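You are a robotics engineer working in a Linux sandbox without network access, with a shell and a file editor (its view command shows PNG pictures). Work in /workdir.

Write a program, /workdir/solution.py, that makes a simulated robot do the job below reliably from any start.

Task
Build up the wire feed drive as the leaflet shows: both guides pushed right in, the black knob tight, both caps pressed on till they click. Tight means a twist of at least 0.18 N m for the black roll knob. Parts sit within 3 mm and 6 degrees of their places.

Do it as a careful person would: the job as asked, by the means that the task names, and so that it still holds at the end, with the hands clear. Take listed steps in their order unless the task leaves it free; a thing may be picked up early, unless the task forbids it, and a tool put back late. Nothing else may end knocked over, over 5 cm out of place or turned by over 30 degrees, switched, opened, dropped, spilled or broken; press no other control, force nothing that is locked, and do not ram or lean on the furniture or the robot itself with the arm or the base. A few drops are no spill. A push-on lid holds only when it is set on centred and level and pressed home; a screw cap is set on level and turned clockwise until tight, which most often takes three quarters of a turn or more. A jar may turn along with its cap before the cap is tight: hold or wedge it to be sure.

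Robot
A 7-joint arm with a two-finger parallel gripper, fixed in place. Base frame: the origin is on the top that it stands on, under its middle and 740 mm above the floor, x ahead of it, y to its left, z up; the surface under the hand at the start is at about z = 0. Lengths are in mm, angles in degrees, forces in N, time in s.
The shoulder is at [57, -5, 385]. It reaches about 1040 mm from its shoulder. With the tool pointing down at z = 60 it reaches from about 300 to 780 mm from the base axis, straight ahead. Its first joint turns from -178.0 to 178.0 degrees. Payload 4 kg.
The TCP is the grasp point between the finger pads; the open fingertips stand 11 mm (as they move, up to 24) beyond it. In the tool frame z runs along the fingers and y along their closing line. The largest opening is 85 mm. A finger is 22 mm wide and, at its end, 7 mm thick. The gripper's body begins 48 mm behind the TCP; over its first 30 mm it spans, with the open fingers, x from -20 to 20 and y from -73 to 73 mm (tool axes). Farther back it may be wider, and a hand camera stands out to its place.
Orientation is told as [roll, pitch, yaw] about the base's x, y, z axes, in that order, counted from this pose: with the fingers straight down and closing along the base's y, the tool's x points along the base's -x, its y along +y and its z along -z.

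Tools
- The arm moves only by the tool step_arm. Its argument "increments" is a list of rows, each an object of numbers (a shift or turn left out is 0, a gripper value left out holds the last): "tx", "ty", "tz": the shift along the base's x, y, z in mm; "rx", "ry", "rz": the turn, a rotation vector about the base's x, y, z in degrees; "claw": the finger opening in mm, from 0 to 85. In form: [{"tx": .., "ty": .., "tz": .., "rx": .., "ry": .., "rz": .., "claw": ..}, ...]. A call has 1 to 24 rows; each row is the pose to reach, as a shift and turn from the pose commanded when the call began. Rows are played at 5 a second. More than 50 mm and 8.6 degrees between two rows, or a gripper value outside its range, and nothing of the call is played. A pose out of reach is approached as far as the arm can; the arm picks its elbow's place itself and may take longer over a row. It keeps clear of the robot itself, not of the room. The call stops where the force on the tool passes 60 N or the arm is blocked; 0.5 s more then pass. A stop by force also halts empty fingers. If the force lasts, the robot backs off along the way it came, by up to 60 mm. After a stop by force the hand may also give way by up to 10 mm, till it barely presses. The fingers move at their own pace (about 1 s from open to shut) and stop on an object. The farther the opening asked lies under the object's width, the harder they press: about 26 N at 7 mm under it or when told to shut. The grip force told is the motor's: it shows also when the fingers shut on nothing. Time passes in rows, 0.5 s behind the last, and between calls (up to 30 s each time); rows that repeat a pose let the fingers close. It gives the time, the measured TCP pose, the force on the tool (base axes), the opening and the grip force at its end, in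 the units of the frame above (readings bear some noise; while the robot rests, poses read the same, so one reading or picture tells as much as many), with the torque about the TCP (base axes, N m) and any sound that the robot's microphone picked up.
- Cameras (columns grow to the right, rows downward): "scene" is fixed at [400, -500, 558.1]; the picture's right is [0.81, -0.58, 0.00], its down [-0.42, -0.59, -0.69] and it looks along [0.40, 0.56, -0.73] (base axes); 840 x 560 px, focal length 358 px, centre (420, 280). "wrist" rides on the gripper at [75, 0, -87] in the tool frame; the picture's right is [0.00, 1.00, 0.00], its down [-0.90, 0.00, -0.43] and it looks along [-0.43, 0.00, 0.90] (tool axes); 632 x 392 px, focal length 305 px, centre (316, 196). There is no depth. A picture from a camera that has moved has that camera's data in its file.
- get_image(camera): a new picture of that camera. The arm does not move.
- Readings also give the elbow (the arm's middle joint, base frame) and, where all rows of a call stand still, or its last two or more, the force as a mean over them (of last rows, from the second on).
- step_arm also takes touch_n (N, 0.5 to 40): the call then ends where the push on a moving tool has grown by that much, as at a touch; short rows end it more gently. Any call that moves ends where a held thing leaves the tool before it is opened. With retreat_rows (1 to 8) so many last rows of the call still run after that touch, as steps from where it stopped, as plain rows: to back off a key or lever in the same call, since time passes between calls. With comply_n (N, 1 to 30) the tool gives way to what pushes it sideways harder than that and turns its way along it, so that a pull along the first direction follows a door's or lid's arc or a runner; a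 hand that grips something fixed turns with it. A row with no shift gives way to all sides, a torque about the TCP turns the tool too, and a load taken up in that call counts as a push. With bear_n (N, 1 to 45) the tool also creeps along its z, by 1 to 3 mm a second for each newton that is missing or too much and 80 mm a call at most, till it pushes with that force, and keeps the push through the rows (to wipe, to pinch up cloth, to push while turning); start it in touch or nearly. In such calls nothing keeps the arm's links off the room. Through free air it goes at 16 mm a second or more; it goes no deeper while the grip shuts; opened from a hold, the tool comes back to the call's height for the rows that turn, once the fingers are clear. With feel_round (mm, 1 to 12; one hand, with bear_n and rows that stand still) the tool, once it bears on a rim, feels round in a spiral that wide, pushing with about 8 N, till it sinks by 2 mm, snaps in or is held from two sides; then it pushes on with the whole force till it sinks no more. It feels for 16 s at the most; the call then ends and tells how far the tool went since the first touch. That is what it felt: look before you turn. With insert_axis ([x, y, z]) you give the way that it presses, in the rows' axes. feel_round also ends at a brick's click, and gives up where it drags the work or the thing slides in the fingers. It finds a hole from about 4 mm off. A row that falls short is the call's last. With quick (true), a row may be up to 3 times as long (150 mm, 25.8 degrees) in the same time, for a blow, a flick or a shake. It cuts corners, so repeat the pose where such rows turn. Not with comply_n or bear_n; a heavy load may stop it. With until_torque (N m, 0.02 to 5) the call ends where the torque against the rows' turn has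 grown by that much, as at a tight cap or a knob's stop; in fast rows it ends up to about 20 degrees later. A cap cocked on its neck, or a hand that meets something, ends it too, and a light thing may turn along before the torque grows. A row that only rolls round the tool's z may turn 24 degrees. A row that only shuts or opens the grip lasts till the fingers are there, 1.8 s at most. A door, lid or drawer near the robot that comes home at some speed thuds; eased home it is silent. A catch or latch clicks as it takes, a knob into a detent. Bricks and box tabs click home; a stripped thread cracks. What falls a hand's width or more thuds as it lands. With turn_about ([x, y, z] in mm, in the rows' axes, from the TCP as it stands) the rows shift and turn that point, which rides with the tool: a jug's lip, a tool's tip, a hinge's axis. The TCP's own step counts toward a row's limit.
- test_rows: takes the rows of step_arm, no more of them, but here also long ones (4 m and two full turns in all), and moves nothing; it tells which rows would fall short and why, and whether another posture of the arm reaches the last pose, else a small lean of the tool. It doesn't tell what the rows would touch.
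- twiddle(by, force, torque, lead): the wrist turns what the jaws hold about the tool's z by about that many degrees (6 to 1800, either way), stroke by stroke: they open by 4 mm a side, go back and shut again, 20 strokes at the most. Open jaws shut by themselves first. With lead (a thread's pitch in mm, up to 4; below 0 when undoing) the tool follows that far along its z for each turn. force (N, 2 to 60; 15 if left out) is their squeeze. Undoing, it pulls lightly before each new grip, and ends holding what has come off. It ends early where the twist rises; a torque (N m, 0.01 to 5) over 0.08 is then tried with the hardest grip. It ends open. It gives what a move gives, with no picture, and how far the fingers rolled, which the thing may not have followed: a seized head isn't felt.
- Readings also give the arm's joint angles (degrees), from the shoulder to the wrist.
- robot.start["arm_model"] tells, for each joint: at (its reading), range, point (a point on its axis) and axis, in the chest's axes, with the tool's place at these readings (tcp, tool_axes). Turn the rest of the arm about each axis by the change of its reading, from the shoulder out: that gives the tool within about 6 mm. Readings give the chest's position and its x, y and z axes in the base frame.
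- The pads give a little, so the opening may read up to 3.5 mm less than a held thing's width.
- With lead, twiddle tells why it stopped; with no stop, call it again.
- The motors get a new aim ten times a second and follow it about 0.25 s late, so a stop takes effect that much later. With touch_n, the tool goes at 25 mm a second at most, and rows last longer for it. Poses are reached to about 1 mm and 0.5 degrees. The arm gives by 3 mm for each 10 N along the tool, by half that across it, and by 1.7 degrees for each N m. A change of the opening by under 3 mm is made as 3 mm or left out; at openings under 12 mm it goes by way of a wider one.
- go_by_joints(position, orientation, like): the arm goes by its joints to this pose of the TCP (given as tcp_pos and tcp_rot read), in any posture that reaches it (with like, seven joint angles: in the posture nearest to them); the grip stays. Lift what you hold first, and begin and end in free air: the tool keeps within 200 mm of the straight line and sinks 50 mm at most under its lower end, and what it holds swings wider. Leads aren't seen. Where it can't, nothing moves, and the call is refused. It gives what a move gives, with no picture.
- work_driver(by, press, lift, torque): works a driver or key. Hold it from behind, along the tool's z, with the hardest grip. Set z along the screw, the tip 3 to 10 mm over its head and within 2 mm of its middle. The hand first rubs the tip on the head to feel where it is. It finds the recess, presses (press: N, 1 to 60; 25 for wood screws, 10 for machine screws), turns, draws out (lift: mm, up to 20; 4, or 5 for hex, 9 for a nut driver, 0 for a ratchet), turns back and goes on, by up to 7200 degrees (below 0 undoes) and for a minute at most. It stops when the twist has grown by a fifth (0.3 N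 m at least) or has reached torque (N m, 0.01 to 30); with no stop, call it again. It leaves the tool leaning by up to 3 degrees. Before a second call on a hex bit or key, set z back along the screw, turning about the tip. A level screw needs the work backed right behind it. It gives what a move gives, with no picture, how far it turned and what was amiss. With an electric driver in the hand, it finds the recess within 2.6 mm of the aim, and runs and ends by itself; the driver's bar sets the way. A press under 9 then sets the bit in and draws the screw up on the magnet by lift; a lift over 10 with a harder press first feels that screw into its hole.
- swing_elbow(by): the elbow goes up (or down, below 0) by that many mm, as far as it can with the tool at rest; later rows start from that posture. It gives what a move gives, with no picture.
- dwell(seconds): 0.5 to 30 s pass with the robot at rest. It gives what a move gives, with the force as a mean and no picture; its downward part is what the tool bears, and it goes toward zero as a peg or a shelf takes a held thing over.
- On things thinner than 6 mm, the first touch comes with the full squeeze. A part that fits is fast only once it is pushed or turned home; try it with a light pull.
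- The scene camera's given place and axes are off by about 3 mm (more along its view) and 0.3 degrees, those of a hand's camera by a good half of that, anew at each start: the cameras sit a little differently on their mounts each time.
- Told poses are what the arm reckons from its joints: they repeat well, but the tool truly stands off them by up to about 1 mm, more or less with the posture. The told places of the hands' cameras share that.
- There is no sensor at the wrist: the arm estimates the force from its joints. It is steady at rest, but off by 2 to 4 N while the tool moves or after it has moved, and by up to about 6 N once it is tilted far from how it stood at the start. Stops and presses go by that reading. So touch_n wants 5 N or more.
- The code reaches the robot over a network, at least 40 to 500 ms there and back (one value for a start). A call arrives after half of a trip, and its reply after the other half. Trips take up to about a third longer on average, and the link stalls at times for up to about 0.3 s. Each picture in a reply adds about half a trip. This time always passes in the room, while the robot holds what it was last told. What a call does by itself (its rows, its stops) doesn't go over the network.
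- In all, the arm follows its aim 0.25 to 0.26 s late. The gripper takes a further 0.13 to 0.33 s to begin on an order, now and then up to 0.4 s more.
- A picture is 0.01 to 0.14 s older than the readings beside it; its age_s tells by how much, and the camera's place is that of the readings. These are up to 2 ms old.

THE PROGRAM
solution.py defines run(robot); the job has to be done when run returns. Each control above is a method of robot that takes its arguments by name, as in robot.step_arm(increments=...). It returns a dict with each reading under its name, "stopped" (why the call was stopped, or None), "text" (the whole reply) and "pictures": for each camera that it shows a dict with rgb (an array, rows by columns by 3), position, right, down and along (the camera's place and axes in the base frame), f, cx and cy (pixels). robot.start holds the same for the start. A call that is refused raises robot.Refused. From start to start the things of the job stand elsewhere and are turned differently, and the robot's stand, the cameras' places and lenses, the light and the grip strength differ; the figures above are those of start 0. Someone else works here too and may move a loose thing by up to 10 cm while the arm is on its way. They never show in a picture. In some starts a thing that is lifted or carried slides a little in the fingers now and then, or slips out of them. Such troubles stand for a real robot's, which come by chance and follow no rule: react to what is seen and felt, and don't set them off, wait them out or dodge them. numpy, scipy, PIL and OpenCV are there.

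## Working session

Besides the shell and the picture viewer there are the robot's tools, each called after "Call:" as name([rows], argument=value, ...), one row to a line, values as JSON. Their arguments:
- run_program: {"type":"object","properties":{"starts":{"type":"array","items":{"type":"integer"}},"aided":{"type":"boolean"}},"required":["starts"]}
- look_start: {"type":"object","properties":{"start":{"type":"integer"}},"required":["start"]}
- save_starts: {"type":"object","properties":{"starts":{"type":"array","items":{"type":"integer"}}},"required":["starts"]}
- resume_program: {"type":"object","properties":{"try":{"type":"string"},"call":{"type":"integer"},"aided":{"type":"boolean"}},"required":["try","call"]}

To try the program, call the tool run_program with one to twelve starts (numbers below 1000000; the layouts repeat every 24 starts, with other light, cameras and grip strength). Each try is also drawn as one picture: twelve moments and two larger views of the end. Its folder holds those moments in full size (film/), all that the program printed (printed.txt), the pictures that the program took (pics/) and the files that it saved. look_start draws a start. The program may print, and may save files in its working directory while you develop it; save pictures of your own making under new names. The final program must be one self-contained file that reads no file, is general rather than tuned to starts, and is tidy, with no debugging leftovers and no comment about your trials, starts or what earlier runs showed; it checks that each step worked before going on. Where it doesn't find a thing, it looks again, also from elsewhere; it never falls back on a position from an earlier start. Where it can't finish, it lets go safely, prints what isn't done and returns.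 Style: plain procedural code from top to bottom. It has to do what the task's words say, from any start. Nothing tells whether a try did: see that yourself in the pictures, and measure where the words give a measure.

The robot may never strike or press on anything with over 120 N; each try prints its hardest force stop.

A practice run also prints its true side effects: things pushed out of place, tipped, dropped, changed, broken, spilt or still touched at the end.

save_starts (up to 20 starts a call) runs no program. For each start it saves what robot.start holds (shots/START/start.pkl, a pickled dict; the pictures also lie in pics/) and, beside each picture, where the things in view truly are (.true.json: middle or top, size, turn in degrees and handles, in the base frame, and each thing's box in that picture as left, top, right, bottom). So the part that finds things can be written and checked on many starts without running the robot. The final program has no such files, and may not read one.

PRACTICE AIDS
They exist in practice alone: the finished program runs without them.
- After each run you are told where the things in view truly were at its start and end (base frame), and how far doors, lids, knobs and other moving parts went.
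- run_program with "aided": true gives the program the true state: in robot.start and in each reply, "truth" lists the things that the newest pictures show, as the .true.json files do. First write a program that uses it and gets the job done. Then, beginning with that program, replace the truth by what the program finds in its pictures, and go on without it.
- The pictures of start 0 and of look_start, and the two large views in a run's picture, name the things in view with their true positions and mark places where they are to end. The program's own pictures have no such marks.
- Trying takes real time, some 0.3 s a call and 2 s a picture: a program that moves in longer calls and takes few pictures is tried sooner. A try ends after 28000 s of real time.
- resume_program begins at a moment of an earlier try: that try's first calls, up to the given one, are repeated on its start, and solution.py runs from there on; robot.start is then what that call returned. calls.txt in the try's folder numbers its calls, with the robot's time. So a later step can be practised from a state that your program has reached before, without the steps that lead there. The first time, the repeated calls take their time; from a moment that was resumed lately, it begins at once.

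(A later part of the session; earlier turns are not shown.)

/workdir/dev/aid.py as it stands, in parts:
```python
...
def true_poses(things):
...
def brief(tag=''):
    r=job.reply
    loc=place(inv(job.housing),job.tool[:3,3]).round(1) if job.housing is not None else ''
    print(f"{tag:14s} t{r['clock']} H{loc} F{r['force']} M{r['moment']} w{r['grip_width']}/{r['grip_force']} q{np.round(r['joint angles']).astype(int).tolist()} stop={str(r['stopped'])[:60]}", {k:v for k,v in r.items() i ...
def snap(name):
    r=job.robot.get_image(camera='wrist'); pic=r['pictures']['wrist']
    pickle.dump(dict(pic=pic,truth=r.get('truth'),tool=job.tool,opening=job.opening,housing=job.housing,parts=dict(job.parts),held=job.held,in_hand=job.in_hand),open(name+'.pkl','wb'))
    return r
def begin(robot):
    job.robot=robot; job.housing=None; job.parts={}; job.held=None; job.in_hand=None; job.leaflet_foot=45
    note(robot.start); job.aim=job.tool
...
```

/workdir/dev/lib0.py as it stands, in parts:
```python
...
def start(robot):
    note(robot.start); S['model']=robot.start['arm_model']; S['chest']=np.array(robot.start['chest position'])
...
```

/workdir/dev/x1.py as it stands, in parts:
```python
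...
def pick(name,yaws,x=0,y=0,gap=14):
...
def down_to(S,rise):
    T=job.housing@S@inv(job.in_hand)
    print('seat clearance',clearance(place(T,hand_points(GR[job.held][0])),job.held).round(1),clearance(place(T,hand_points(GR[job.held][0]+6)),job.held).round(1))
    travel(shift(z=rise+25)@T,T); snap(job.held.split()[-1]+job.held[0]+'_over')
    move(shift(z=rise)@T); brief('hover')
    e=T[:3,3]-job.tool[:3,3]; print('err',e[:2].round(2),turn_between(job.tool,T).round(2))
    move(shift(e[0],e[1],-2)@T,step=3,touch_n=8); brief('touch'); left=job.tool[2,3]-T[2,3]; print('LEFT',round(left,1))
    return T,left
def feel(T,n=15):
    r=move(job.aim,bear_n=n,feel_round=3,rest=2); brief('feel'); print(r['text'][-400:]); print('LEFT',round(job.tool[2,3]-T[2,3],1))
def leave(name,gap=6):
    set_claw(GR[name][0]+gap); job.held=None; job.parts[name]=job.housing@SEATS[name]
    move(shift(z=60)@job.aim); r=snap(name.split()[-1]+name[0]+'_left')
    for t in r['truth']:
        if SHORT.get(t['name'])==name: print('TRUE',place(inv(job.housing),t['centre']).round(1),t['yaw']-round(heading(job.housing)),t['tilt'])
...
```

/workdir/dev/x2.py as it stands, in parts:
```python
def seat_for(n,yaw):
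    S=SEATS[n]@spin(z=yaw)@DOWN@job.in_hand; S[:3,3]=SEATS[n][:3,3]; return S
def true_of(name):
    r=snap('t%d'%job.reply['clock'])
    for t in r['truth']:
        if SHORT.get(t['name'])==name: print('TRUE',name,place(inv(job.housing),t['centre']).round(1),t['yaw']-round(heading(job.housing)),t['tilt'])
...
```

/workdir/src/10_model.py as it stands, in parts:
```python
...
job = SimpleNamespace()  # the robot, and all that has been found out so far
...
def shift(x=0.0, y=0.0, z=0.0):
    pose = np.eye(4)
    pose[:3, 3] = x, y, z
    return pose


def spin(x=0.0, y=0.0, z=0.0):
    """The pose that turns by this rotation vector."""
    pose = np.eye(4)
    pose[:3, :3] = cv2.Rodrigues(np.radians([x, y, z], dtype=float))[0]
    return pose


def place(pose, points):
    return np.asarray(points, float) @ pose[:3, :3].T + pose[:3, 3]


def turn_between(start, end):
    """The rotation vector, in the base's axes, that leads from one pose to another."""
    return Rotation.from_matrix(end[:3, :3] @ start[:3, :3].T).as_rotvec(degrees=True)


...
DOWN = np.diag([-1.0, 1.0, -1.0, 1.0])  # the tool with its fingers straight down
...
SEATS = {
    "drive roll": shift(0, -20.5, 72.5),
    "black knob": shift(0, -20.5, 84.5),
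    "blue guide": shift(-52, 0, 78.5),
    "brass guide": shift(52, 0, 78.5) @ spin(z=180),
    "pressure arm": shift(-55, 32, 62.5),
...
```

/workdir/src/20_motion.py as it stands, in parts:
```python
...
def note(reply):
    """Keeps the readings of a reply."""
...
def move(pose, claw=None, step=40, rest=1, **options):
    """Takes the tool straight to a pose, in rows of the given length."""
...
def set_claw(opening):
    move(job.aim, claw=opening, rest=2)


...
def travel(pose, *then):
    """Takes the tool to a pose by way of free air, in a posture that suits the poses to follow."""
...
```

View /workdir/v/a.png

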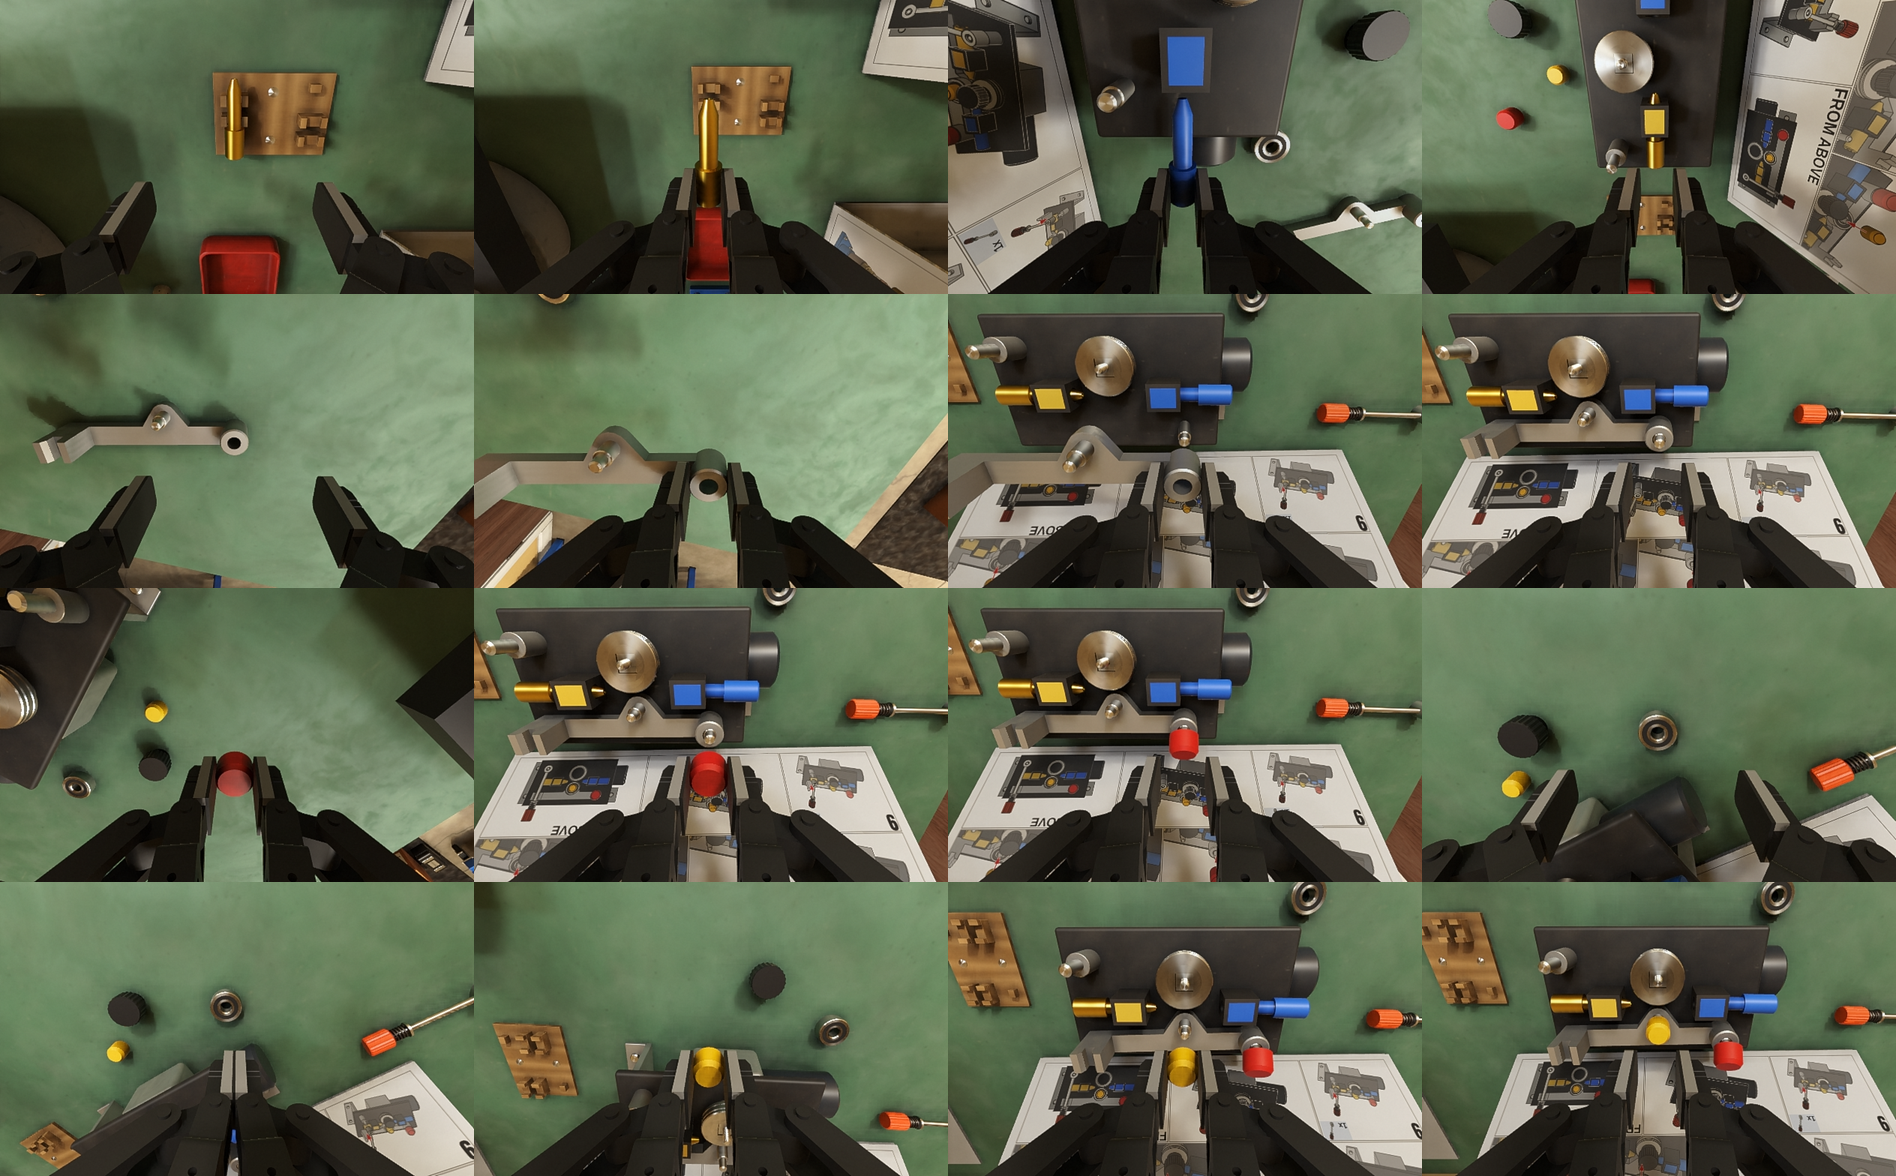

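```bash
cd /workdir && cat > dev/x3.py <<'E'
def loc(): return place(inv(job.housing),job.tool[:3,3])
def run(robot):
    begin(robot); job.housing=H=shift(345.58,369.58,0)@spin(z=-90.26)
    move(shift(z=350-job.tool[2,3])@job.tool); set_claw(0)
    for (x,y,yaw) in ((0,-20,0),(-55,32,90),(72,0,90),(0,15,90)):
        T=H@shift(x,y,150)@spin(z=yaw)@DOWN
        travel(shift(z=40)@T)
        errs=[]
        for k in range(8):
            want=shift(z=16-2*k)@T
            if k==0: move(want,rest=0)
            else:
                e=np.r_[(last[:3,3]-job.tool[:3,3])[:2],0]
                move(shift(*(e+[0,0,-2]))@job.aim,rest=0,touch_n=6)
            last=want; errs.append((job.tool[:3,3]-want[:3,3]).round(2).tolist())
        print(errs,job.reply['clock'])
        move(shift(z=-10)@job.aim,step=2,touch_n=6); print('then 10 more',(job.tool[:3,3]-T[:3,3]).round(2),turn_between(T,job.tool).round(2))
        errs=[]
        want=shift(z=-8)@T
        for k in range(6):
            e=want[:3,3]-job.tool[:3,3]
            move(shift(*e)@job.aim,rest=0); errs.append((job.tool[:3,3]-want[:3,3]).round(2).tolist())
        print('in place',errs)
    # push down on the plate
    T=H@shift(-30,-40,63+24.2+10)@spin(z=90)@DOWN
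    travel(shift(z=50)@T); move(T); move(shift(z=-20)@T,step=2,touch_n=6); brief('touch plate')
    z0=job.tool[2,3]; A=job.aim
    for d in (3,6,9,12,15):
        job_aim=shift(z=-d)@A
        r=note(robot.step_arm(increments=[dict(tz=-3.)]*3)); brief('down %d'%d)
    r=note(robot.dwell(seconds=3)); brief('dwell')
    r=note(robot.step_arm(increments=[dict(tz=20.)]*3)); brief('up'); job.aim=job.tool
    move(shift(z=-40)@job.aim,step=2,touch_n=40); brief('touch40'); 
    move(shift(z=5)@job.aim); move(shift(z=-10)@job.aim,step=2,touch_n=6);brief('touch')
    move(job.aim,bear_n=45,rest=6); brief('bear45')
    move(shift(z=50)@job.tool); brief('up')
    # push the blue block sideways, flat and edge first
    for yaw,half in ((0,11),(90,13.5)):
        T=H@shift(-52-half-6,0,74+24.2)@spin(z=yaw)@DOWN
        travel(shift(z=50)@T); move(T); ax=H[:3,0]
        move(shift(*ax*15)@T,step=2,touch_n=6); brief('touch side')
        for d in (4,8,12,16,20,24):
            r=note(robot.step_arm(increments=[dict(tx=float(4*ax[0]),ty=float(4*ax[1]))]*3)); brief('side %d'%d); print(turn_between(T,job.tool).round(2))
            if r['stopped'] or norm(r['force'])>45: break
        r=note(robot.step_arm(increments=[dict(tx=float(-30*ax[0]),ty=float(-30*ax[1]))]*3)); job.aim=job.tool
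        move(shift(z=50)@job.aim)
E
cat src/10_model.py src/20_motion.py dev/aid.py dev/x3.py > solution.py; python -c "import solution"
```

```text
(no output)
```

Call:
run_program(starts=[4], aided=true)

```text
start 4: the program ran to its end; ended at 138 s after 107 calls; force stops 0; side effects: none; picture: runs/012_start4/film.png
truly, at the start (base frame, mm): square-bored drive roll middle [376.0, 513.0, 6.0], turned 107.0 degrees; pressure arm middle [183.0, 566.0, 20.0], turned 18.0 degrees; pressure roller middle [272.0, 485.0, 6.0], turned -33.0 degrees; blue inlet guide middle [355.0, 163.0, 18.0], turned -180.0 degrees; brass outlet guide middle [295.0, 167.0, 18.0], turned 0.0 degrees; orange-knobbed tensioner middle [385.0, 637.0, 10.0], turned 178.0 degrees; black roll knob middle [217.0, 401.0, 12.0], turned 121.0 degrees; red pivot cap middle [186.0, 307.0, 8.0], turned 128.0 degrees; yellow axle cap middle [247.0, 353.0, 8.0], turned 3.0 degrees
truly, at the end (base frame, mm): square-bored drive roll middle [376.0, 513.0, 6.0], turned 107.0 degrees; pressure arm middle [183.0, 566.0, 20.0], turned 18.0 degrees; pressure roller middle [272.0, 485.0, 6.0], turned -33.0 degrees; blue inlet guide middle [355.0, 163.0, 18.0], turned -180.0 degrees; orange-knobbed tensioner middle [385.0, 637.0, 10.0], turned 178.0 degrees; black roll knob middle [217.0, 401.0, 12.0], turned 121.0 degrees; yellow axle cap middle [247.0, 353.0, 8.0], turned 3.0 degrees; feed drive leaflet middle [530.0, 405.0, 133.0], turned -89.0 degrees
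changed by as much a 
bear45         t97.3 H[-30.1 -39.8  85.7] F[-5.7, -13.3, 44.2] M[-0.25, 0.25, -0.04] w0.0/21.0 q[56, 48, -4, 102, 6, 30, 116] stop=None 
up             t98.5 H[-29.4 -40.2 114.7] F[0.0, 0.4, 0.9] M[-0.33, 0.09, -0.03] w0.0/21.4 q[55, 45, -5, 102, 6, 34, 116] stop=None 
touch side     t109.2 H[-63.4   0.   98.3] F[0.6, 0.1, 0.5] M[0.06, -0.12, -0.4] w0.0/21.1 q[56, 50, -1, 91, 1, 38, 33] stop=stopped in row 7: the force on the tool changed by as much a 
side 4         t110.5 H[-63.3  -0.2  98.4] F[0.9, 5.5, 0.9] M[0.26, -0.18, -0.34] w0.0/21.1 q[56, 50, -1, 92, 1, 38, 33] stop=None 
[ 0.7  -0.    0.06]
side 8         t111.7 H[-63.2  -0.3  98.5] F[2.6, 11.6, 0.9] M[0.33, -0.06, -0.19] w0.0/20.9 q[55, 50, -1, 92, 1, 37, 33] stop=None 
[ 1.1  -0.1   0.16]
side 12        t113.0 H[-63.1  -0.3  98.6] F[3.4, 18.4, -0.9] M[0.29, 0.03, -0.2] w0.0/21.2 q[55, 50, -2, 93, 1, 36, 33] stop=None 
[ 1.6  -0.2   0.26]
side 16        t114.2 H[-63.1  -0.3  98.7] F[4.2, 23.9, -3.5] M[0.37, 0.02, -0.2] w0.0/20.9 q[55, 49, -2, 94, 1, 35, 34] stop=None 
[ 2.   -0.3   0.35]
side 20        t115.5 H[-63.   -0.4  98.7] F[3.4, 29.3, -5.8] M[0.52, 0.11, -0.11] w0.0/20.9 q[55, 49, -2, 94, 1, 35, 34] stop=None 
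[ 2.2  -0.5   0.55]
side 24        t116.7 H[-62.9  -0.5  98.8] F[3.1, 32.8, -7.0] M[0.56, 0.23, -0.12] w0.0/21.1 q[55, 49, -2, 95, 1, 34, 34] stop=None 
[ 2.7  -0.7   0.64]
touch side     t128.0 H[-64.9  -0.4  98.7] F[1.0, 0.2, 1.3] M[-0.02, 0.15, -0.16] w0.0/21.5 q[56, 50, -1, 92, 1, 38, 123] stop=stopped in row 7: the force on the tool changed by as much a 
side 4         t129.2 H[-64.9  -0.4  98.9] F[1.9, 5.8, 1.0] M[0.0, 0.34, -0.04] w0.0/20.7 q[56, 50, -1, 92, 1, 38, 123] stop=None 
[ 0.5  -0.1   0.26]
side 8         t130.4 H[-64.8  -0.4  99. ] F[2.3, 11.0, -1.1] M[0.08, 0.23, -0.01] w0.0/20.7 q[56, 50, -1, 92, 1, 37, 123] stop=None 
[ 0.9  -0.2   0.36]
side 12        t131.7 H[-64.7  -0.5  99.1] F[1.9, 17.3, -3.5] M[0.19, 0.28, 0.02] w0.0/21.4 q[55, 50, -2, 93, 1, 36, 123] stop=None 
[ 1.4  -0.2   0.56]
side 16        t132.9 H[-64.6  -0.5  99.2] F[2.8, 22.8, -5.6] M[0.23, 0.31, 0.04] w0.0/20.2 q[55, 50, -2, 93, 1, 36, 123] stop=None 
[ 1.8  -0.3   0.66]
side 20        t134.2 H[-64.4  -0.4  99.3] F[3.7, 29.5, -8.4] M[0.22, 0.38, 0.21] w0.0/20.6 q[54, 49, -2, 94, 1, 35, 124] stop=None 
[ 2.3  -0.39  0.87]
side 24        t135.4 H[-64.3  -0.4  99.4] F[3.1, 32.5, -9.7] M[0.41, 0.42, 0.24] w0.0/20.6 q[54, 49, -2, 94, 1, 34, 124] stop=None 
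[ 2.8  -0.49  1.07]
```

```bash
cd /workdir && cut -c1-260 runs/012_start4/printed.txt
```

```text
[[-0.28, -0.57, -0.9], [0.12, 0.53, 0.3], [0.02, 0.03, 0.0], [-0.08, 0.23, -0.3], [-0.08, 0.03, -0.4], [0.12, 0.03, -0.3], [0.02, -0.07, -0.2], [0.12, 0.23, 0.3]] 13.7
then 10 more [ 0.32  0.03 -7.7 ] [-0.1  -0.2   0.06]
in place [[0.22, 0.03, -0.7], [0.32, 0.23, 0.2], [-0.68, -0.37, 0.5], [0.42, 0.13, -0.8], [0.22, 0.13, 0.5], [-0.48, -0.27, 0.5]]
[[0.17, 0.07, 0.6], [0.17, -0.23, -0.1], [-0.73, -0.33, -0.3], [0.57, 0.17, -0.2], [-0.23, -0.03, -0.4], [0.27, 0.07, 0.3], [-0.13, 0.07, -0.1], [-0.63, 0.07, -0.4]] 32.9
then 10 more [-0.53 -0.03 -8.2 ] [ 0.1  -0.   -0.24]
in place [[-0.43, 0.07, 0.1], [0.97, -0.43, -0.1], [-0.33, 0.17, -0.2], [-0.23, 0.17, 0.0], [-0.23, 0.07, -0.1], [0.87, -0.43, 0.9]]
[[-0.15, -0.18, 0.0], [0.15, 0.12, -0.3], [-0.05, -0.08, -0.1], [-0.05, -0.08, -0.3], [0.25, -0.18, -0.2], [0.45, 0.32, 0.3], [-0.55, -0.08, -0.4], [0.75, 0.52, -0.2]] 48.5
then 10 more [ 0.15  0.02 -8.2 ] [ 0.1  -0.   -0.24]
in place [[0.25, 0.12, 0.0], [0.25, 0.12, -0.1], [0.15, 0.12, -0.1], [0.15, 0.12, -0.1], [-0.85, -0.18, -0.1], [0.35, 0.02, 0.1]]
[[0.42, -0.21, 0.0], [-0.28, 0.59, 0.1], [0.42, -0.31, 0.0], [-0.68, -0.81, 0.1], [-0.28, 0.79, 0.0], [0.22, -0.41, -0.3], [0.12, -0.41, -0.6], [-0.38, 0.89, 0.4]] 63.7
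then 10 more [-0.08  0.79 -8.  ] [ 0.1  -0.   -0.24]
in place [[0.52, 0.09, 0.1], [-0.28, -0.41, 0.2], [-0.18, -0.31, 0.3], [0.62, 0.19, -0.9], [-1.08, 0.49, 0.1], [0.72, -0.01, 0.0]]
touch plate    t78.2 H[-30.1 -40.   86.1] F[1.4, 0.0, 1.8] M[0.06, 0.21, -0.01] w0.0/21.3 q[56, 48, -3, 102, 4, 30, 118] stop=stopped in row 9: the force on the tool changed by as much a 
down 3         t79.5 H[-30.1 -40.   86.1] F[0.5, -1.7, 7.3] M[0.03, 0.26, -0.03] w0.0/20.4 q[56, 48, -3, 102, 4, 30, 118] stop=None 
down 6         t80.7 H[-30.1 -40.   86.1] F[-0.4, -3.3, 13.6] M[-0.03, 0.28, -0.04] w0.0/21.0 q[56, 48, -3, 102, 4, 30, 118] stop=None 
down 9         t82.0 H[-30.1 -40.   86. ] F[-1.4, -4.9, 20.0] M[-0.06, 0.32, -0.02] w0.0/20.9 q[56, 48, -3, 102, 4, 30, 118] stop=None 
down 12        t83.2 H[-30.1 -40.   86. ] F[-2.3, -6.7, 26.1] M[-0.1, 0.36, -0.03] w0.0/20.7 q[56, 48, -3, 102, 4, 30, 118] stop=None 
down 15        t84.4 H[-30.1 -40.   86. ] F[-3.2, -8.3, 32.2] M[-0.15, 0.39, -0.03] w0.0/21.3 q[56, 48, -3, 102, 4, 30, 118] stop=None 
dwell          t88.1 H[-30.1 -40.   86. ] F[-3.2, -8.2, 32.3] M[-0.15, 0.38, -0.03] w0.0/21.2 q[56, 48, -3, 102, 4, 30, 118] stop=None 
up             t89.3 H[-30.2 -39.9  90.5] F[-0.2, 1.2, -0.2] M[-0.32, 0.05, -0.04] w0.0/20.8 q[56, 47, -3, 102, 5, 31, 117] stop=None 
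touch40        t92.6 H[-29.9 -40.1  86.1] F[-1.1, -1.0, 1.6] M[0.1, -0.1, -0.04] w0.0/21.3 q[56, 48, -4, 102, 5, 30, 117] stop=stopped in row 13: the force on the tool changed by as much  
touch          t95.2 H[-30.1 -39.8  85.8] F[1.0, -1.6, 1.2] M[-0.02, 0.01, -0.01] w0.0/20.6 q[56, 48, -4, 102, 5, 30, 116] stop=stopped in row 5: the force on the tool changed by as much a 
bear45         t97.3 H[-30.1 -39.8  85.7] F[-5.7, -13.3, 44.2] M[-0.25, 0.25, -0.04] w0.0/21.0 q[56, 48, -4, 102, 6, 30, 116] stop=None 
up             t98.5 H[-29.4 -40.2 114.7] F[0.0, 0.4, 0.9] M[-0.33, 0.09, -0.03] w0.0/21.4 q[55, 45, -5, 102, 6, 34, 116] stop=None 
touch side     t109.2 H[-63.4   0.   98.3] F[0.6, 0.1, 0.5] M[0.06, -0.12, -0.4] w0.0/21.1 q[56, 50, -1, 91, 1, 38, 33] stop=stopped in row 7: the force on the tool changed by as much a 
side 4         t110.5 H[-63.3  -0.2  98.4] F[0.9, 5.5, 0.9] M[0.26, -0.18, -0.34] w0.0/21.1 q[56, 50, -1, 92, 1, 38, 33] stop=None 
[ 0.7  -0.    0.06]
side 8         t111.7 H[-63.2  -0.3  98.5] F[2.6, 11.6, 0.9] M[0.33, -0.06, -0.19] w0.0/20.9 q[55, 50, -1, 92, 1, 37, 33] stop=None 
[ 1.1  -0.1   0.16]
side 12        t113.0 H[-63.1  -0.3  98.6] F[3.4, 18.4, -0.9] M[0.29, 0.03, -0.2] w0.0/21.2 q[55, 50, -2, 93, 1, 36, 33] stop=None 
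[ 1.6  -0.2   0.26]
side 16        t114.2 H[-63.1  -0.3  98.7] F[4.2, 23.9, -3.5] M[0.37, 0.02, -0.2] w0.0/20.9 q[55, 49, -2, 94, 1, 35, 34] stop=None 
[ 2.   -0.3   0.35]
side 20        t115.5 H[-63.   -0.4  98.7] F[3.4, 29.3, -5.8] M[0.52, 0.11, -0.11] w0.0/20.9 q[55, 49, -2, 94, 1, 35, 34] stop=None 
[ 2.2  -0.5   0.55]
side 24        t116.7 H[-62.9  -0.5  98.8] F[3.1, 32.8, -7.0] M[0.56, 0.23, -0.12] w0.0/21.1 q[55, 49, -2, 95, 1, 34, 34] stop=None 
[ 2.7  -0.7   0.64]
touch side     t128.0 H[-64.9  -0.4  98.7] F[1.0, 0.2, 1.3] M[-0.02, 0.15, -0.16] w0.0/21.5 q[56, 50, -1, 92, 1, 38, 123] stop=stopped in row 7: the force on the tool changed by as much a 
side 4         t129.2 H[-64.9  -0.4  98.9] F[1.9, 5.8, 1.0] M[0.0, 0.34, -0.04] w0.0/20.7 q[56, 50, -1, 92, 1, 38, 123] stop=None 
[ 0.5  -0.1   0.26]
side 8         t130.4 H[-64.8  -0.4  99. ] F[2.3, 11.0, -1.1] M[0.08, 0.23, -0.01] w0.0/20.7 q[56, 50, -1, 92, 1, 37, 123] stop=None 
[ 0.9  -0.2   0.36]
side 12        t131.7 H[-64.7  -0.5  99.1] F[1.9, 17.3, -3.5] M[0.19, 0.28, 0.02] w0.0/21.4 q[55, 50, -2, 93, 1, 36, 123] stop=None 
[ 1.4  -0.2   0.56]
side 16        t132.9 H[-64.6  -0.5  99.2] F[2.8, 22.8, -5.6] M[0.23, 0.31, 0.04] w0.0/20.2 q[55, 50, -2, 93, 1, 36, 123] stop=None 
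[ 1.8  -0.3   0.66]
side 20        t134.2 H[-64.4  -0.4  99.3] F[3.7, 29.5, -8.4] M[0.22, 0.38, 0.21] w0.0/20.6 q[54, 49, -2, 94, 1, 35, 124] stop=None 
[ 2.3  -0.39  0.87]
side 24        t135.4 H[-64.3  -0.4  99.4] F[3.1, 32.5, -9.7] M[0.41, 0.42, 0.24] w0.0/20.6 q[54, 49, -2, 94, 1, 34, 124] stop=None 
[ 2.8  -0.49  1.07]
```

```bash
cd /workdir && sed -i '/^def guide/,$d' dev/x2.py && cat > dev/x4.py <<'E'
def press(way,force):
    """push along way, relieving side forces"""
    level=job.tool.copy(); rest=np.array(job.reply['force'])
    for k in range(16):
        F=np.array(job.reply['force'])-rest; push=-F@way; side=F+push*way
        if push>force: break
        more=min(5,(force+3-push)/2)
        aim=shift(*(way*more+side/2.5))@job.aim
        aim[:3,:3]=(spin(*turn_between(job.tool,level))@aim)[:3,:3]
        r=move(aim,step=2); job.aim=aim if not r['stopped'] else job.tool
        brief(' press'); 
        if r['stopped']: break
    back=job.tool.copy(); back[:3,:3]=level[:3,:3]
    move(shift(*(-way*1))@back); brief(' relaxed')
def guide(n):
    pick(n,[180],x=-14,gap=10)
    S=job.housing@SEATS[n]@shift(z=-.5)
    T=S@inv(job.in_hand); ax=S[:3,0]
    back=lambda d: shift(*(-d*ax))@T
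    travel(shift(z=45)@back(42),T); move(back(42)); brief('front')
    move(back(20),step=3,touch_n=8); brief('in'); print('LEFT',((T[:3,3]-job.tool[:3,3])@ax).round(1)); true_of(n)
    if n=='brass guide':
        press(ax,40); true_of(n); leave(n,4)
    else:
        move(back(12),step=2,touch_n=18); brief('in'); print('LEFT',((T[:3,3]-job.tool[:3,3])@ax).round(1)); true_of(n)
        leave(n,4); set_claw(0)
        P=S@shift(-24-11-36,0,24.2-5)@spin(z=180)@DOWN
        move(shift(z=40)@P); move(P); move(shift(*ax*38)@P,step=3,touch_n=6); brief('touch'); press(ax,45); move(shift(*-ax*5)@job.aim); move(shift(z=50)@job.aim); true_of(n)
def cap(n,yaw,off):
    pick(n,range(0,360,30))
    T,left=down_to(shift(*off,0)@seat_for(n,yaw),15); true_of(n)
    if left>4: feel(T,10); true_of(n)
    leave(n,4); set_claw(0)
    P=job.housing@SEATS[n]@shift(z=16+24.2)@spin(z=yaw)@DOWN
    move(shift(z=12)@P); move(shift(z=-3)@P,step=2,touch_n=6); brief('touch'); press(np.array([0,0,-1.]),45); true_of(n); move(shift(z=50)@job.aim); true_of(n)
def run(robot):
    begin(robot); job.housing=H=shift(345.58,369.58,0)@spin(z=-90.26); job.parts=true_poses(robot.start['truth'])
    move(shift(z=350-job.tool[2,3])@job.tool); set_claw(0)
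    for x,y,z in ((-40,0,90),(-55,32,97),(0,-20.5,97),(72,-32,103),(-20,-40,62),(-20,-100,0)):
        T=H@shift(x,y,z+24.2)@spin(z=90)@DOWN
        travel(shift(z=40)@T); move(shift(z=6)@T); move(shift(z=-6)@T,step=2,touch_n=6); print('TOP',x,y,round(job.tool[2,3]-24.2,1)); move(shift(z=40)@T)
    n='drive roll'; pick(n,[0,180])
    T,left=down_to(shift(1.5,0,0)@seat_for(n,0),28)
    if left>2: feel(T)
    leave(n)
    guide('blue guide'); guide('brass guide')
    n='pressure arm'; pick(n,[90])
    T,left=down_to(shift(0,1.5,0)@SEATS[n],37)
    if left>2: feel(T)
    leave(n)
    cap('red cap',90,(0,1.5))
    n='pressure roller'; pick(n,range(0,360,30),x=0)
    T,left=down_to(shift(0,-1.5,0)@seat_for(n,90),26)
    if left>2: feel(T)
    leave(n,3)
    cap('yellow cap',90,(1.5,0))
    n='tensioner'; pick(n,[180],x=30,gap=16)
    T,left=down_to(SEATS[n],23)
    if left>2: feel(T)
    leave(n,10)
    travel(job.housing@shift(0,0,160)@spin(z=90)@DOWN); snap('end')
E
sed -i "s/; print(r\['text'\]\[-400:\])//" dev/x1.py
cat src/10_model.py src/20_motion.py dev/aid.py dev/x1.py dev/x2.py dev/x4.py > solution.py; python -c "import solution"
```

```text
(no output)
```

Call:
run_program(starts=[28], aided=true)

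```text
start 28: the program crashed; ended at 451 s after 236 calls; force stops 0; side effects: none; picture: runs/013_start28/film.png
truly, at the start (base frame, mm): square-bored drive roll middle [376.0, 513.0, 6.0], turned 107.0 degrees; pressure arm middle [183.0, 566.0, 20.0], turned 18.0 degrees; pressure roller middle [272.0, 485.0, 6.0], turned -33.0 degrees; blue inlet guide middle [355.0, 163.0, 18.0], turned -180.0 degrees; brass outlet guide middle [295.0, 167.0, 18.0], turned 0.0 degrees; orange-knobbed tensioner middle [385.0, 637.0, 10.0], turned 178.0 degrees; black roll knob middle [217.0, 401.0, 12.0], turned 121.0 degrees; red pivot cap middle [186.0, 307.0, 8.0], turned 128.0 degrees; yellow axle cap middle [247.0, 353.0, 8.0], turned 3.0 degrees; feed drive leaflet middle [530.0, 405.0, 133.0], turned -89.0 degrees; light switch rocker middle [686.0, 450.0, 453.0], turned to 7.0 degrees (shut -7.0, open 7.0); red tray middle [300.0, -20.0, 12.0], turned -90.0 degrees
truly, at the end (base frame, mm): square-bored drive roll middle [324.0, 370.0, 78.0], turned -90.0 degrees; pressure arm middle [368.0, 361.0, 82.0], turned -91.0 degrees; pressure roller middle [360.0, 370.0, 78.0], turned -1.0 degrees; blue inlet guide middle [345.0, 416.0, 78.0], turned -176.0 degrees; brass outlet guide middle [345.0, 324.0, 78.0], turned 61.0 degrees; orange-knobbed tensioner middle [385.0, 637.0, 10.0], turned 178.0 degrees; black roll knob middle [217.0, 401.0, 12.0], turned 121.0 degrees; red pivot cap middle [377.0, 425.0, 95.0], turned 0.0 degrees; yellow axle cap middle [360.0, 370.0, 93.0], turned 0.0 degrees; feed drive leaflet middle [530.0, 405.0, 133.0], turned -89.0 degrees; red tray middle [300.0, -20.0, 12.0], turned -90.0 degrees; light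 switch rocker middle [686.0, 450.0, 453.0], turned to 7.0 degrees (shut -7.0, open 7.0)
truly, parts that move: light switch rocker turns from -7 (shut) to 7 (open) degrees: 7 at the start, 7 to 7 on the way, 7 at the end
 2.6] M[0.12, -0.12, -0.02] w18.1/24.9 q[50, 44, -1, 100, 1, 36, 128] stop=stopped in row 5: the force on the tool changed by as much a {'stops so far': 1}
LEFT 8.4
TRUE yellow cap [  1.5  16.4 101. ] 90.0 0
feel           t428.5 H[ -0.3  13.6 113.8] F[1.0, -0.6, 0.9] M[0.02, 0.28, 0.07] w18.1/24.4 q[50, 45, -1, 101, 2, 34, 128] stop=stopped in row 3: it sank and bears again, or is held from t {'the tool went since the first touch': [-2.7, 1.3, -7.3], 'stops so far': 1}
LEFT 1.0
TRUE yellow cap [-0.5 14.4 94. ] 90.0 1
TRUE [-0.5 14.4 94. ] 90.0 0
touch          t438.4 H[ -0.6  15.3 125.7] F[-0.7, -2.4, 2.4] M[0.36, -0.1, 0.09] w0.0/19.2 q[50, 44, -2, 100, 2, 36, 128] stop=stopped in row 9: the force on the tool changed by as much a {'stops so far': 1}
 press         t440.0 H[ -0.9  15.3 125.5] F[-2.4, -4.5, 11.7] M[0.3, -0.01, 0.08] w0.0/14.6 q[50, 44, -2, 100, 2, 36, 128] stop=None {'stops so far': 1}
 press         t441.6 H[ -0.8  15.2 124.3] F[-2.7, -5.3, 17.9] M[0.11, 0.11, 0.02] w0.0/14.7 q[50, 44, -2, 100, 2, 35, 128] stop=None {'heard': 'snap', 'stops so far': 1}
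 press         t443.2 H[ -0.7  15.2 124.2] F[-3.2, -6.3, 26.5] M[0.13, 0.07, 0.05] w0.0/15.3 q[50, 44, -2, 101, 2, 35, 128] stop=None {'stops so far': 1}
 press         t444.9 H[ -0.7  15.3 124.1] F[-3.7, -4.1, 35.0] M[-0.01, 0.12, -0.01] w0.0/15.3 q[49, 44, -2, 100, 2, 35, 128] stop=None {'stops so far': 1}
 press         t446.5 H[ -0.9  15.1 124. ] F[-3.5, -5.8, 43.3] M[-0.09, 0.15, -0.03] w0.0/14.8 q[50, 44, -1, 100, 2, 35, 127] stop=None {'stops so far': 1}
 press         t447.9 H[ -0.7  15.2 124. ] F[-3.7, -5.8, 50.5] M[-0.15, 0.04, 0.06] w0.0/14.8 q[49, 44, -2, 101, 2, 35, 128] stop=None {'stops so far': 1}
 relaxed       t449.1 H[ -0.5  15.3 124.5] F[-0.2, -2.7, 1.3] M[0.18, -0.03, -0.03] w0.0/19.5 q[49, 44, -2, 100, 2, 36, 127] stop=None {'stops so far': 1}
TRUE yellow cap [-0.5 14.4 93. ] 90.0 0
TRUE yellow cap [-0.5 14.4 93. ] 90.0 0
Traceback (most recent call last):
  File "solution.py", line 418, in run
    n='tensioner'; pick(n,[180],x=30,gap=16)
                   ~~~~^^^^^^^^^^^^^^^^^^^^^
  File "solution.py", line 324, in pick
    c,T,H,yaw=best; print('PICK',name,'clear',round(c,1),'yaw',yaw)
    ^^^^^^^^^
TypeError: cannot unpack non-iterable NoneType object
```

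```bash
cd /workdir && sed 's/ q\[[^]]*\]//; s/ M\[[^]]*\]//; s/stop=None//' runs/013_start28/printed.txt | grep -v '^down\|^shut\|^lifted\|^hover\|^err' | cut -c1-200 
```

```text
TOP -40 0 88.9
TOP -55 32 94.9
TOP 0 -20.5 96.1
TOP 72 -32 102.6
TOP -20 -40 61.7
TOP -20 -100 -0.3
PICK drive roll clear -29.3 yaw 0
seat clearance 9.1 12.0
touch          t88.9 H[ -0.4 -21.   96.2] F[-1.6, 0.5, 3.4] w40.0/24.7  
LEFT -0.1
TRUE [ -0.3 -20.6  78. ] -1.0 0
PICK blue guide clear -3.6 yaw 180
front          t123.1 H[-107.7   -0.1   96.8] F[0.5, -0.2, 1.1] w14.8/24.4  
in             t125.6 H[-94.3  -1.3  97.9] F[0.1, -2.1, 2.3] w14.8/25.5 stop=stopped in row 9: the force on the tool changed by as much a 
LEFT 28.3
TRUE blue guide [-74.4  -0.9  78. ] -6.0 89
in             t128.8 H[-85.9  -1.1  98.8] F[0.7, 8.8, -1.6] w14.8/25.0  
LEFT 19.9
TRUE blue guide [-66.4  -0.9  79. ] -7.0 88
TRUE [-66.4  -0.9  79. ] -7.0 88
touch          t140.2 H[-107.9   -0.4   97.6] F[-0.2, 1.2, 0.1] w0.0/15.1 stop=stopped in row 9: the force on the tool changed by as much a 
 press         t141.8 H[-107.5   -0.6   97.6] F[1.6, 7.6, 0.4] w0.0/15.1  
 press         t143.4 H[-106.3   -0.5   98. ] F[0.0, 14.2, -0.8] w0.0/15.0  
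 press         t145.0 H[-106.2   -0.5   97.8] F[1.4, 18.1, -0.3] w0.0/15.4  
 press         t146.6 H[-105.8   -0.6   97.9] F[3.3, 26.9, -1.2] w0.0/15.2  
 press         t148.1 H[-105.5   -0.4   97.6] F[0.1, 31.9, -4.2] w0.0/14.7  
 press         t149.7 H[-104.7   -0.3   97.3] F[-1.0, 31.9, -2.1] w0.0/15.5  
 press         t151.3 H[-103.7    0.5   96.7] F[-1.7, 33.3, -3.6] w0.0/15.3  
 press         t152.9 H[-88.1  -1.5  91.9] F[2.5, 29.1, -4.9] w0.0/15.0  
 press         t154.5 H[-87.1  -1.7  92. ] F[-0.8, 33.6, -1.7] w0.0/14.9  
 press         t156.0 H[-86.9  -1.9  92.1] F[-5.0, 36.0, 0.8] w0.0/14.9  
 press         t157.6 H[-86.9  -1.8  92.1] F[-4.2, 36.3, -0.9] w0.0/15.0  
 press         t159.7 H[-87.5  -1.6  91.5] F[1.6, 0.8, 0.1] w0.0/15.3 stop=stopped in row 4: the arm was blocked; the commanded pose is {'stops so far': 1}
 relaxed       t160.9 H[-87.7  -1.4  92. ] F[0.2, 0.1, -0.4] w0.0/19.4  {'stops so far': 1}
TRUE blue guide [-46.4  -0.8  78. ] -86.0 90
PICK brass guide clear 2.5 yaw 180
front          t194.4 H[108.2  -0.3  97.2] F[0.9, -0.9, 0.5] w14.8/24.8  {'stops so far': 1}
in             t196.7 H[96.  -0.4 96.8] F[0.3, -0.6, -1.3] w14.8/25.1 stop=stopped in row 7: the force on the tool changed by as much a {'stops so far': 1}
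LEFT 30.0
TRUE brass guide [75.6 -0.2 78. ] -56.0 90
 press         t198.7 H[95.8 -0.5 97.1] F[2.2, -9.4, 3.7] w14.8/24.7  {'stops so far': 1}
 press         t200.3 H[94.2 -0.5 97.8] F[-0.3, -12.8, -0.4] w14.8/24.3  {'stops so far': 1}
 press         t202.0 H[91.1 -0.5 97.2] F[3.0, -15.2, -2.1] w14.8/25.3  {'stops so far': 1}
 press         t203.6 H[85.9 -0.3 96.9] F[0.7, -15.1, -0.1] w14.8/25.0  {'stops so far': 1}
 press         t205.2 H[80.8 -0.  97.3] F[-1.4, -13.9, 0.1] w14.8/24.7  {'stops so far': 1}
 press         t206.9 H[76.1 -0.5 97.2] F[-0.3, -13.0, -3.5] w14.8/25.2  {'stops so far': 1}
 press         t208.5 H[70.8 -0.2 97. ] F[-0.1, -14.0, -2.1] w14.8/24.3  {'stops so far': 1}
 press         t210.1 H[65.9 -0.4 97. ] F[-1.0, -16.1, 0.5] w14.8/24.4  {'stops so far': 1}
 press         t211.8 H[64.6 -0.4 96.8] F[1.7, -19.9, 1.4] w14.8/24.9  {'stops so far': 1}
 press         t213.3 H[62.6 -0.4 97.1] F[0.6, -24.7, -0.6] w14.8/24.4  {'stops so far': 1}
 press         t214.9 H[62.5 -0.4 97.1] F[0.9, -32.1, -0.4] w14.8/25.0  {'stops so far': 1}
 press         t216.5 H[62.5 -0.4 97.1] F[0.8, -39.7, 2.0] w14.8/25.0  {'stops so far': 1}
 press         t217.9 H[62.5 -0.4 97.1] F[2.0, -41.0, 0.2] w14.8/24.7  {'stops so far': 1}
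 relaxed       t219.1 H[62.6 -0.5 97.1] F[-1.0, 1.8, -3.1] w14.8/24.6  {'stops so far': 1}
TRUE brass guide [45.6 -0.4 78. ] 150.0 90
TRUE [45.6 -0.4 78. ] 151.0 90
PICK pressure arm clear 15 yaw 90
seat clearance 6.0 9.0
touch          t271.3 H[-55.5  32.7 115. ] F[1.0, 1.5, -1.2] w21.8/24.3 stop=stopped in row 11: the force on the tool changed by as much  {'stops so far': 1}
LEFT 16.4
feel           t276.5 H[-55.7  31.5  95.9] F[0.0, 0.2, 1.6] w21.8/25.0 stop=stopped in row 3: it sank and bears again, or is held from t {'the tool went since the first touch': [-1.5, -0.1, -19.0], 's
LEFT -2.7
TRUE [ 8.5 23.5 82. ] 0.0 0
PICK red cap clear 15 yaw 0
seat clearance 4.0 5.5
touch          t327.6 H[-55.9  33.8 122.8] F[1.0, -0.5, 1.4] w21.8/25.3 stop=stopped in row 5: the force on the tool changed by as much a {'stops so far': 1}
LEFT 8.2
TRUE red cap [-55.6  34.2 103. ] 90.0 2
feel           t338.0 H[-55.2  32.4 117.6] F[0.9, 0.3, -1.1] w21.8/24.4 stop=stopped in row 3: it sank and bears again, or is held from t {'the tool went since the first touch': [-2.1, -0.8, -5.1], 's
LEFT 3.0
TRUE red cap [-55.6  33.2  99. ] 91.0 16
TRUE [-55.6  33.2  99. ] 91.0 16
touch          t347.4 H[-55.5  30.8 130.8] F[-0.8, 0.2, -0.8] w0.0/19.1 stop=stopped in row 7: the force on the tool changed by as much a {'stops so far': 1}
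 press         t349.0 H[-55.2  32.  127.7] F[-0.1, -1.0, 1.0] w0.0/15.2  {'stops so far': 1}
 press         t350.6 H[-55.4  32.1 127.5] F[-2.3, -1.6, 9.6] w0.0/15.8  {'stops so far': 1}
 press         t352.2 H[-55.8  32.1 127.2] F[-2.5, -2.6, 19.1] w0.0/14.5  {'stops so far': 1}
 press         t353.8 H[-55.6  31.7 126.4] F[-5.3, -5.3, 25.0] w0.0/14.9  {'heard': 'snap', 'stops so far': 1}
 press         t355.4 H[-55.3  31.8 126.4] F[-2.0, -5.4, 33.5] w0.0/15.0  {'stops so far': 1}
 press         t357.0 H[-55.4  31.7 126.3] F[-3.4, -2.4, 40.3] w0.0/14.8  {'stops so far': 1}
 press         t358.4 H[-55.5  31.8 126.3] F[-4.7, -4.2, 44.6] w0.0/14.7  {'stops so far': 1}
 relaxed       t359.6 H[-54.9  33.2 127.3] F[-0.4, -1.0, -0.5] w0.0/18.8  {'stops so far': 1}
TRUE red cap [-55.6  31.2  95. ] 90.0 0
TRUE red cap [-55.6  31.2  95. ] 90.0 0
PICK pressure roller clear 10.8 yaw 0
seat clearance -0.5 -3.0
touch          t388.6 H[ -0.5  15.  107. ] F[1.6, 1.5, 0.0] w30.0/25.3 stop=stopped in row 10: the force on the tool changed by as much  {'stops so far': 1}
LEFT 7.2
feel           t395.4 H[ 0.4 16.6 95.6] F[0.6, -1.7, 1.9] w30.0/24.6 stop=stopped in row 3: it sank and bears again, or is held from t {'the tool went since the first touch': [1.4, -0.8, -11.3], 'stop
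LEFT -4.2
TRUE [-0.5 15.4 78. ] 90.0 0
PICK yellow cap clear 12.0 yaw 0
seat clearance 2.5 4.4
touch          t423.3 H[  1.1  16.  121.2] F[-0.8, -1.5, 2.6] w18.1/24.9 stop=stopped in row 5: the force on the tool changed by as much a {'stops so far': 1}
LEFT 8.4
TRUE yellow cap [  1.5  16.4 101. ] 90.0 0
feel           t428.5 H[ -0.3  13.6 113.8] F[1.0, -0.6, 0.9] w18.1/24.4 stop=stopped in row 3: it sank and bears again, or is held from t {'the tool went since the first touch': [-2.7, 1.3, -7.3], 'st
LEFT 1.0
TRUE yellow cap [-0.5 14.4 94. ] 90.0 1
TRUE [-0.5 14.4 94. ] 90.0 0
touch          t438.4 H[ -0.6  15.3 125.7] F[-0.7, -2.4, 2.4] w0.0/19.2 stop=stopped in row 9: the force on the tool changed by as much a {'stops so far': 1}
 press         t440.0 H[ -0.9  15.3 125.5] F[-2.4, -4.5, 11.7] w0.0/14.6  {'stops so far': 1}
 press         t441.6 H[ -0.8  15.2 124.3] F[-2.7, -5.3, 17.9] w0.0/14.7  {'heard': 'snap', 'stops so far': 1}
 press         t443.2 H[ -0.7  15.2 124.2] F[-3.2, -6.3, 26.5] w0.0/15.3  {'stops so far': 1}
 press         t444.9 H[ -0.7  15.3 124.1] F[-3.7, -4.1, 35.0] w0.0/15.3  {'stops so far': 1}
 press         t446.5 H[ -0.9  15.1 124. ] F[-3.5, -5.8, 43.3] w0.0/14.8  {'stops so far': 1}
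 press         t447.9 H[ -0.7  15.2 124. ] F[-3.7, -5.8, 50.5] w0.0/14.8  {'stops so far': 1}
 relaxed       t449.1 H[ -0.5  15.3 124.5] F[-0.2, -2.7, 1.3] w0.0/19.5  {'stops so far': 1}
TRUE yellow cap [-0.5 14.4 93. ] 90.0 0
TRUE yellow cap [-0.5 14.4 93. ] 90.0 0
Traceback (most recent call last):
  File "solution.py", line 418, in run
    n='tensioner'; pick(n,[180],x=30,gap=16)
                   ~~~~^^^^^^^^^^^^^^^^^^^^^
  File "solution.py", line 324, in pick
    c,T,H,yaw=best; print('PICK',name,'clear',round(c,1),'yaw',yaw)
    ^^^^^^^^^
TypeError: cannot unpack non-iterable NoneType object
```

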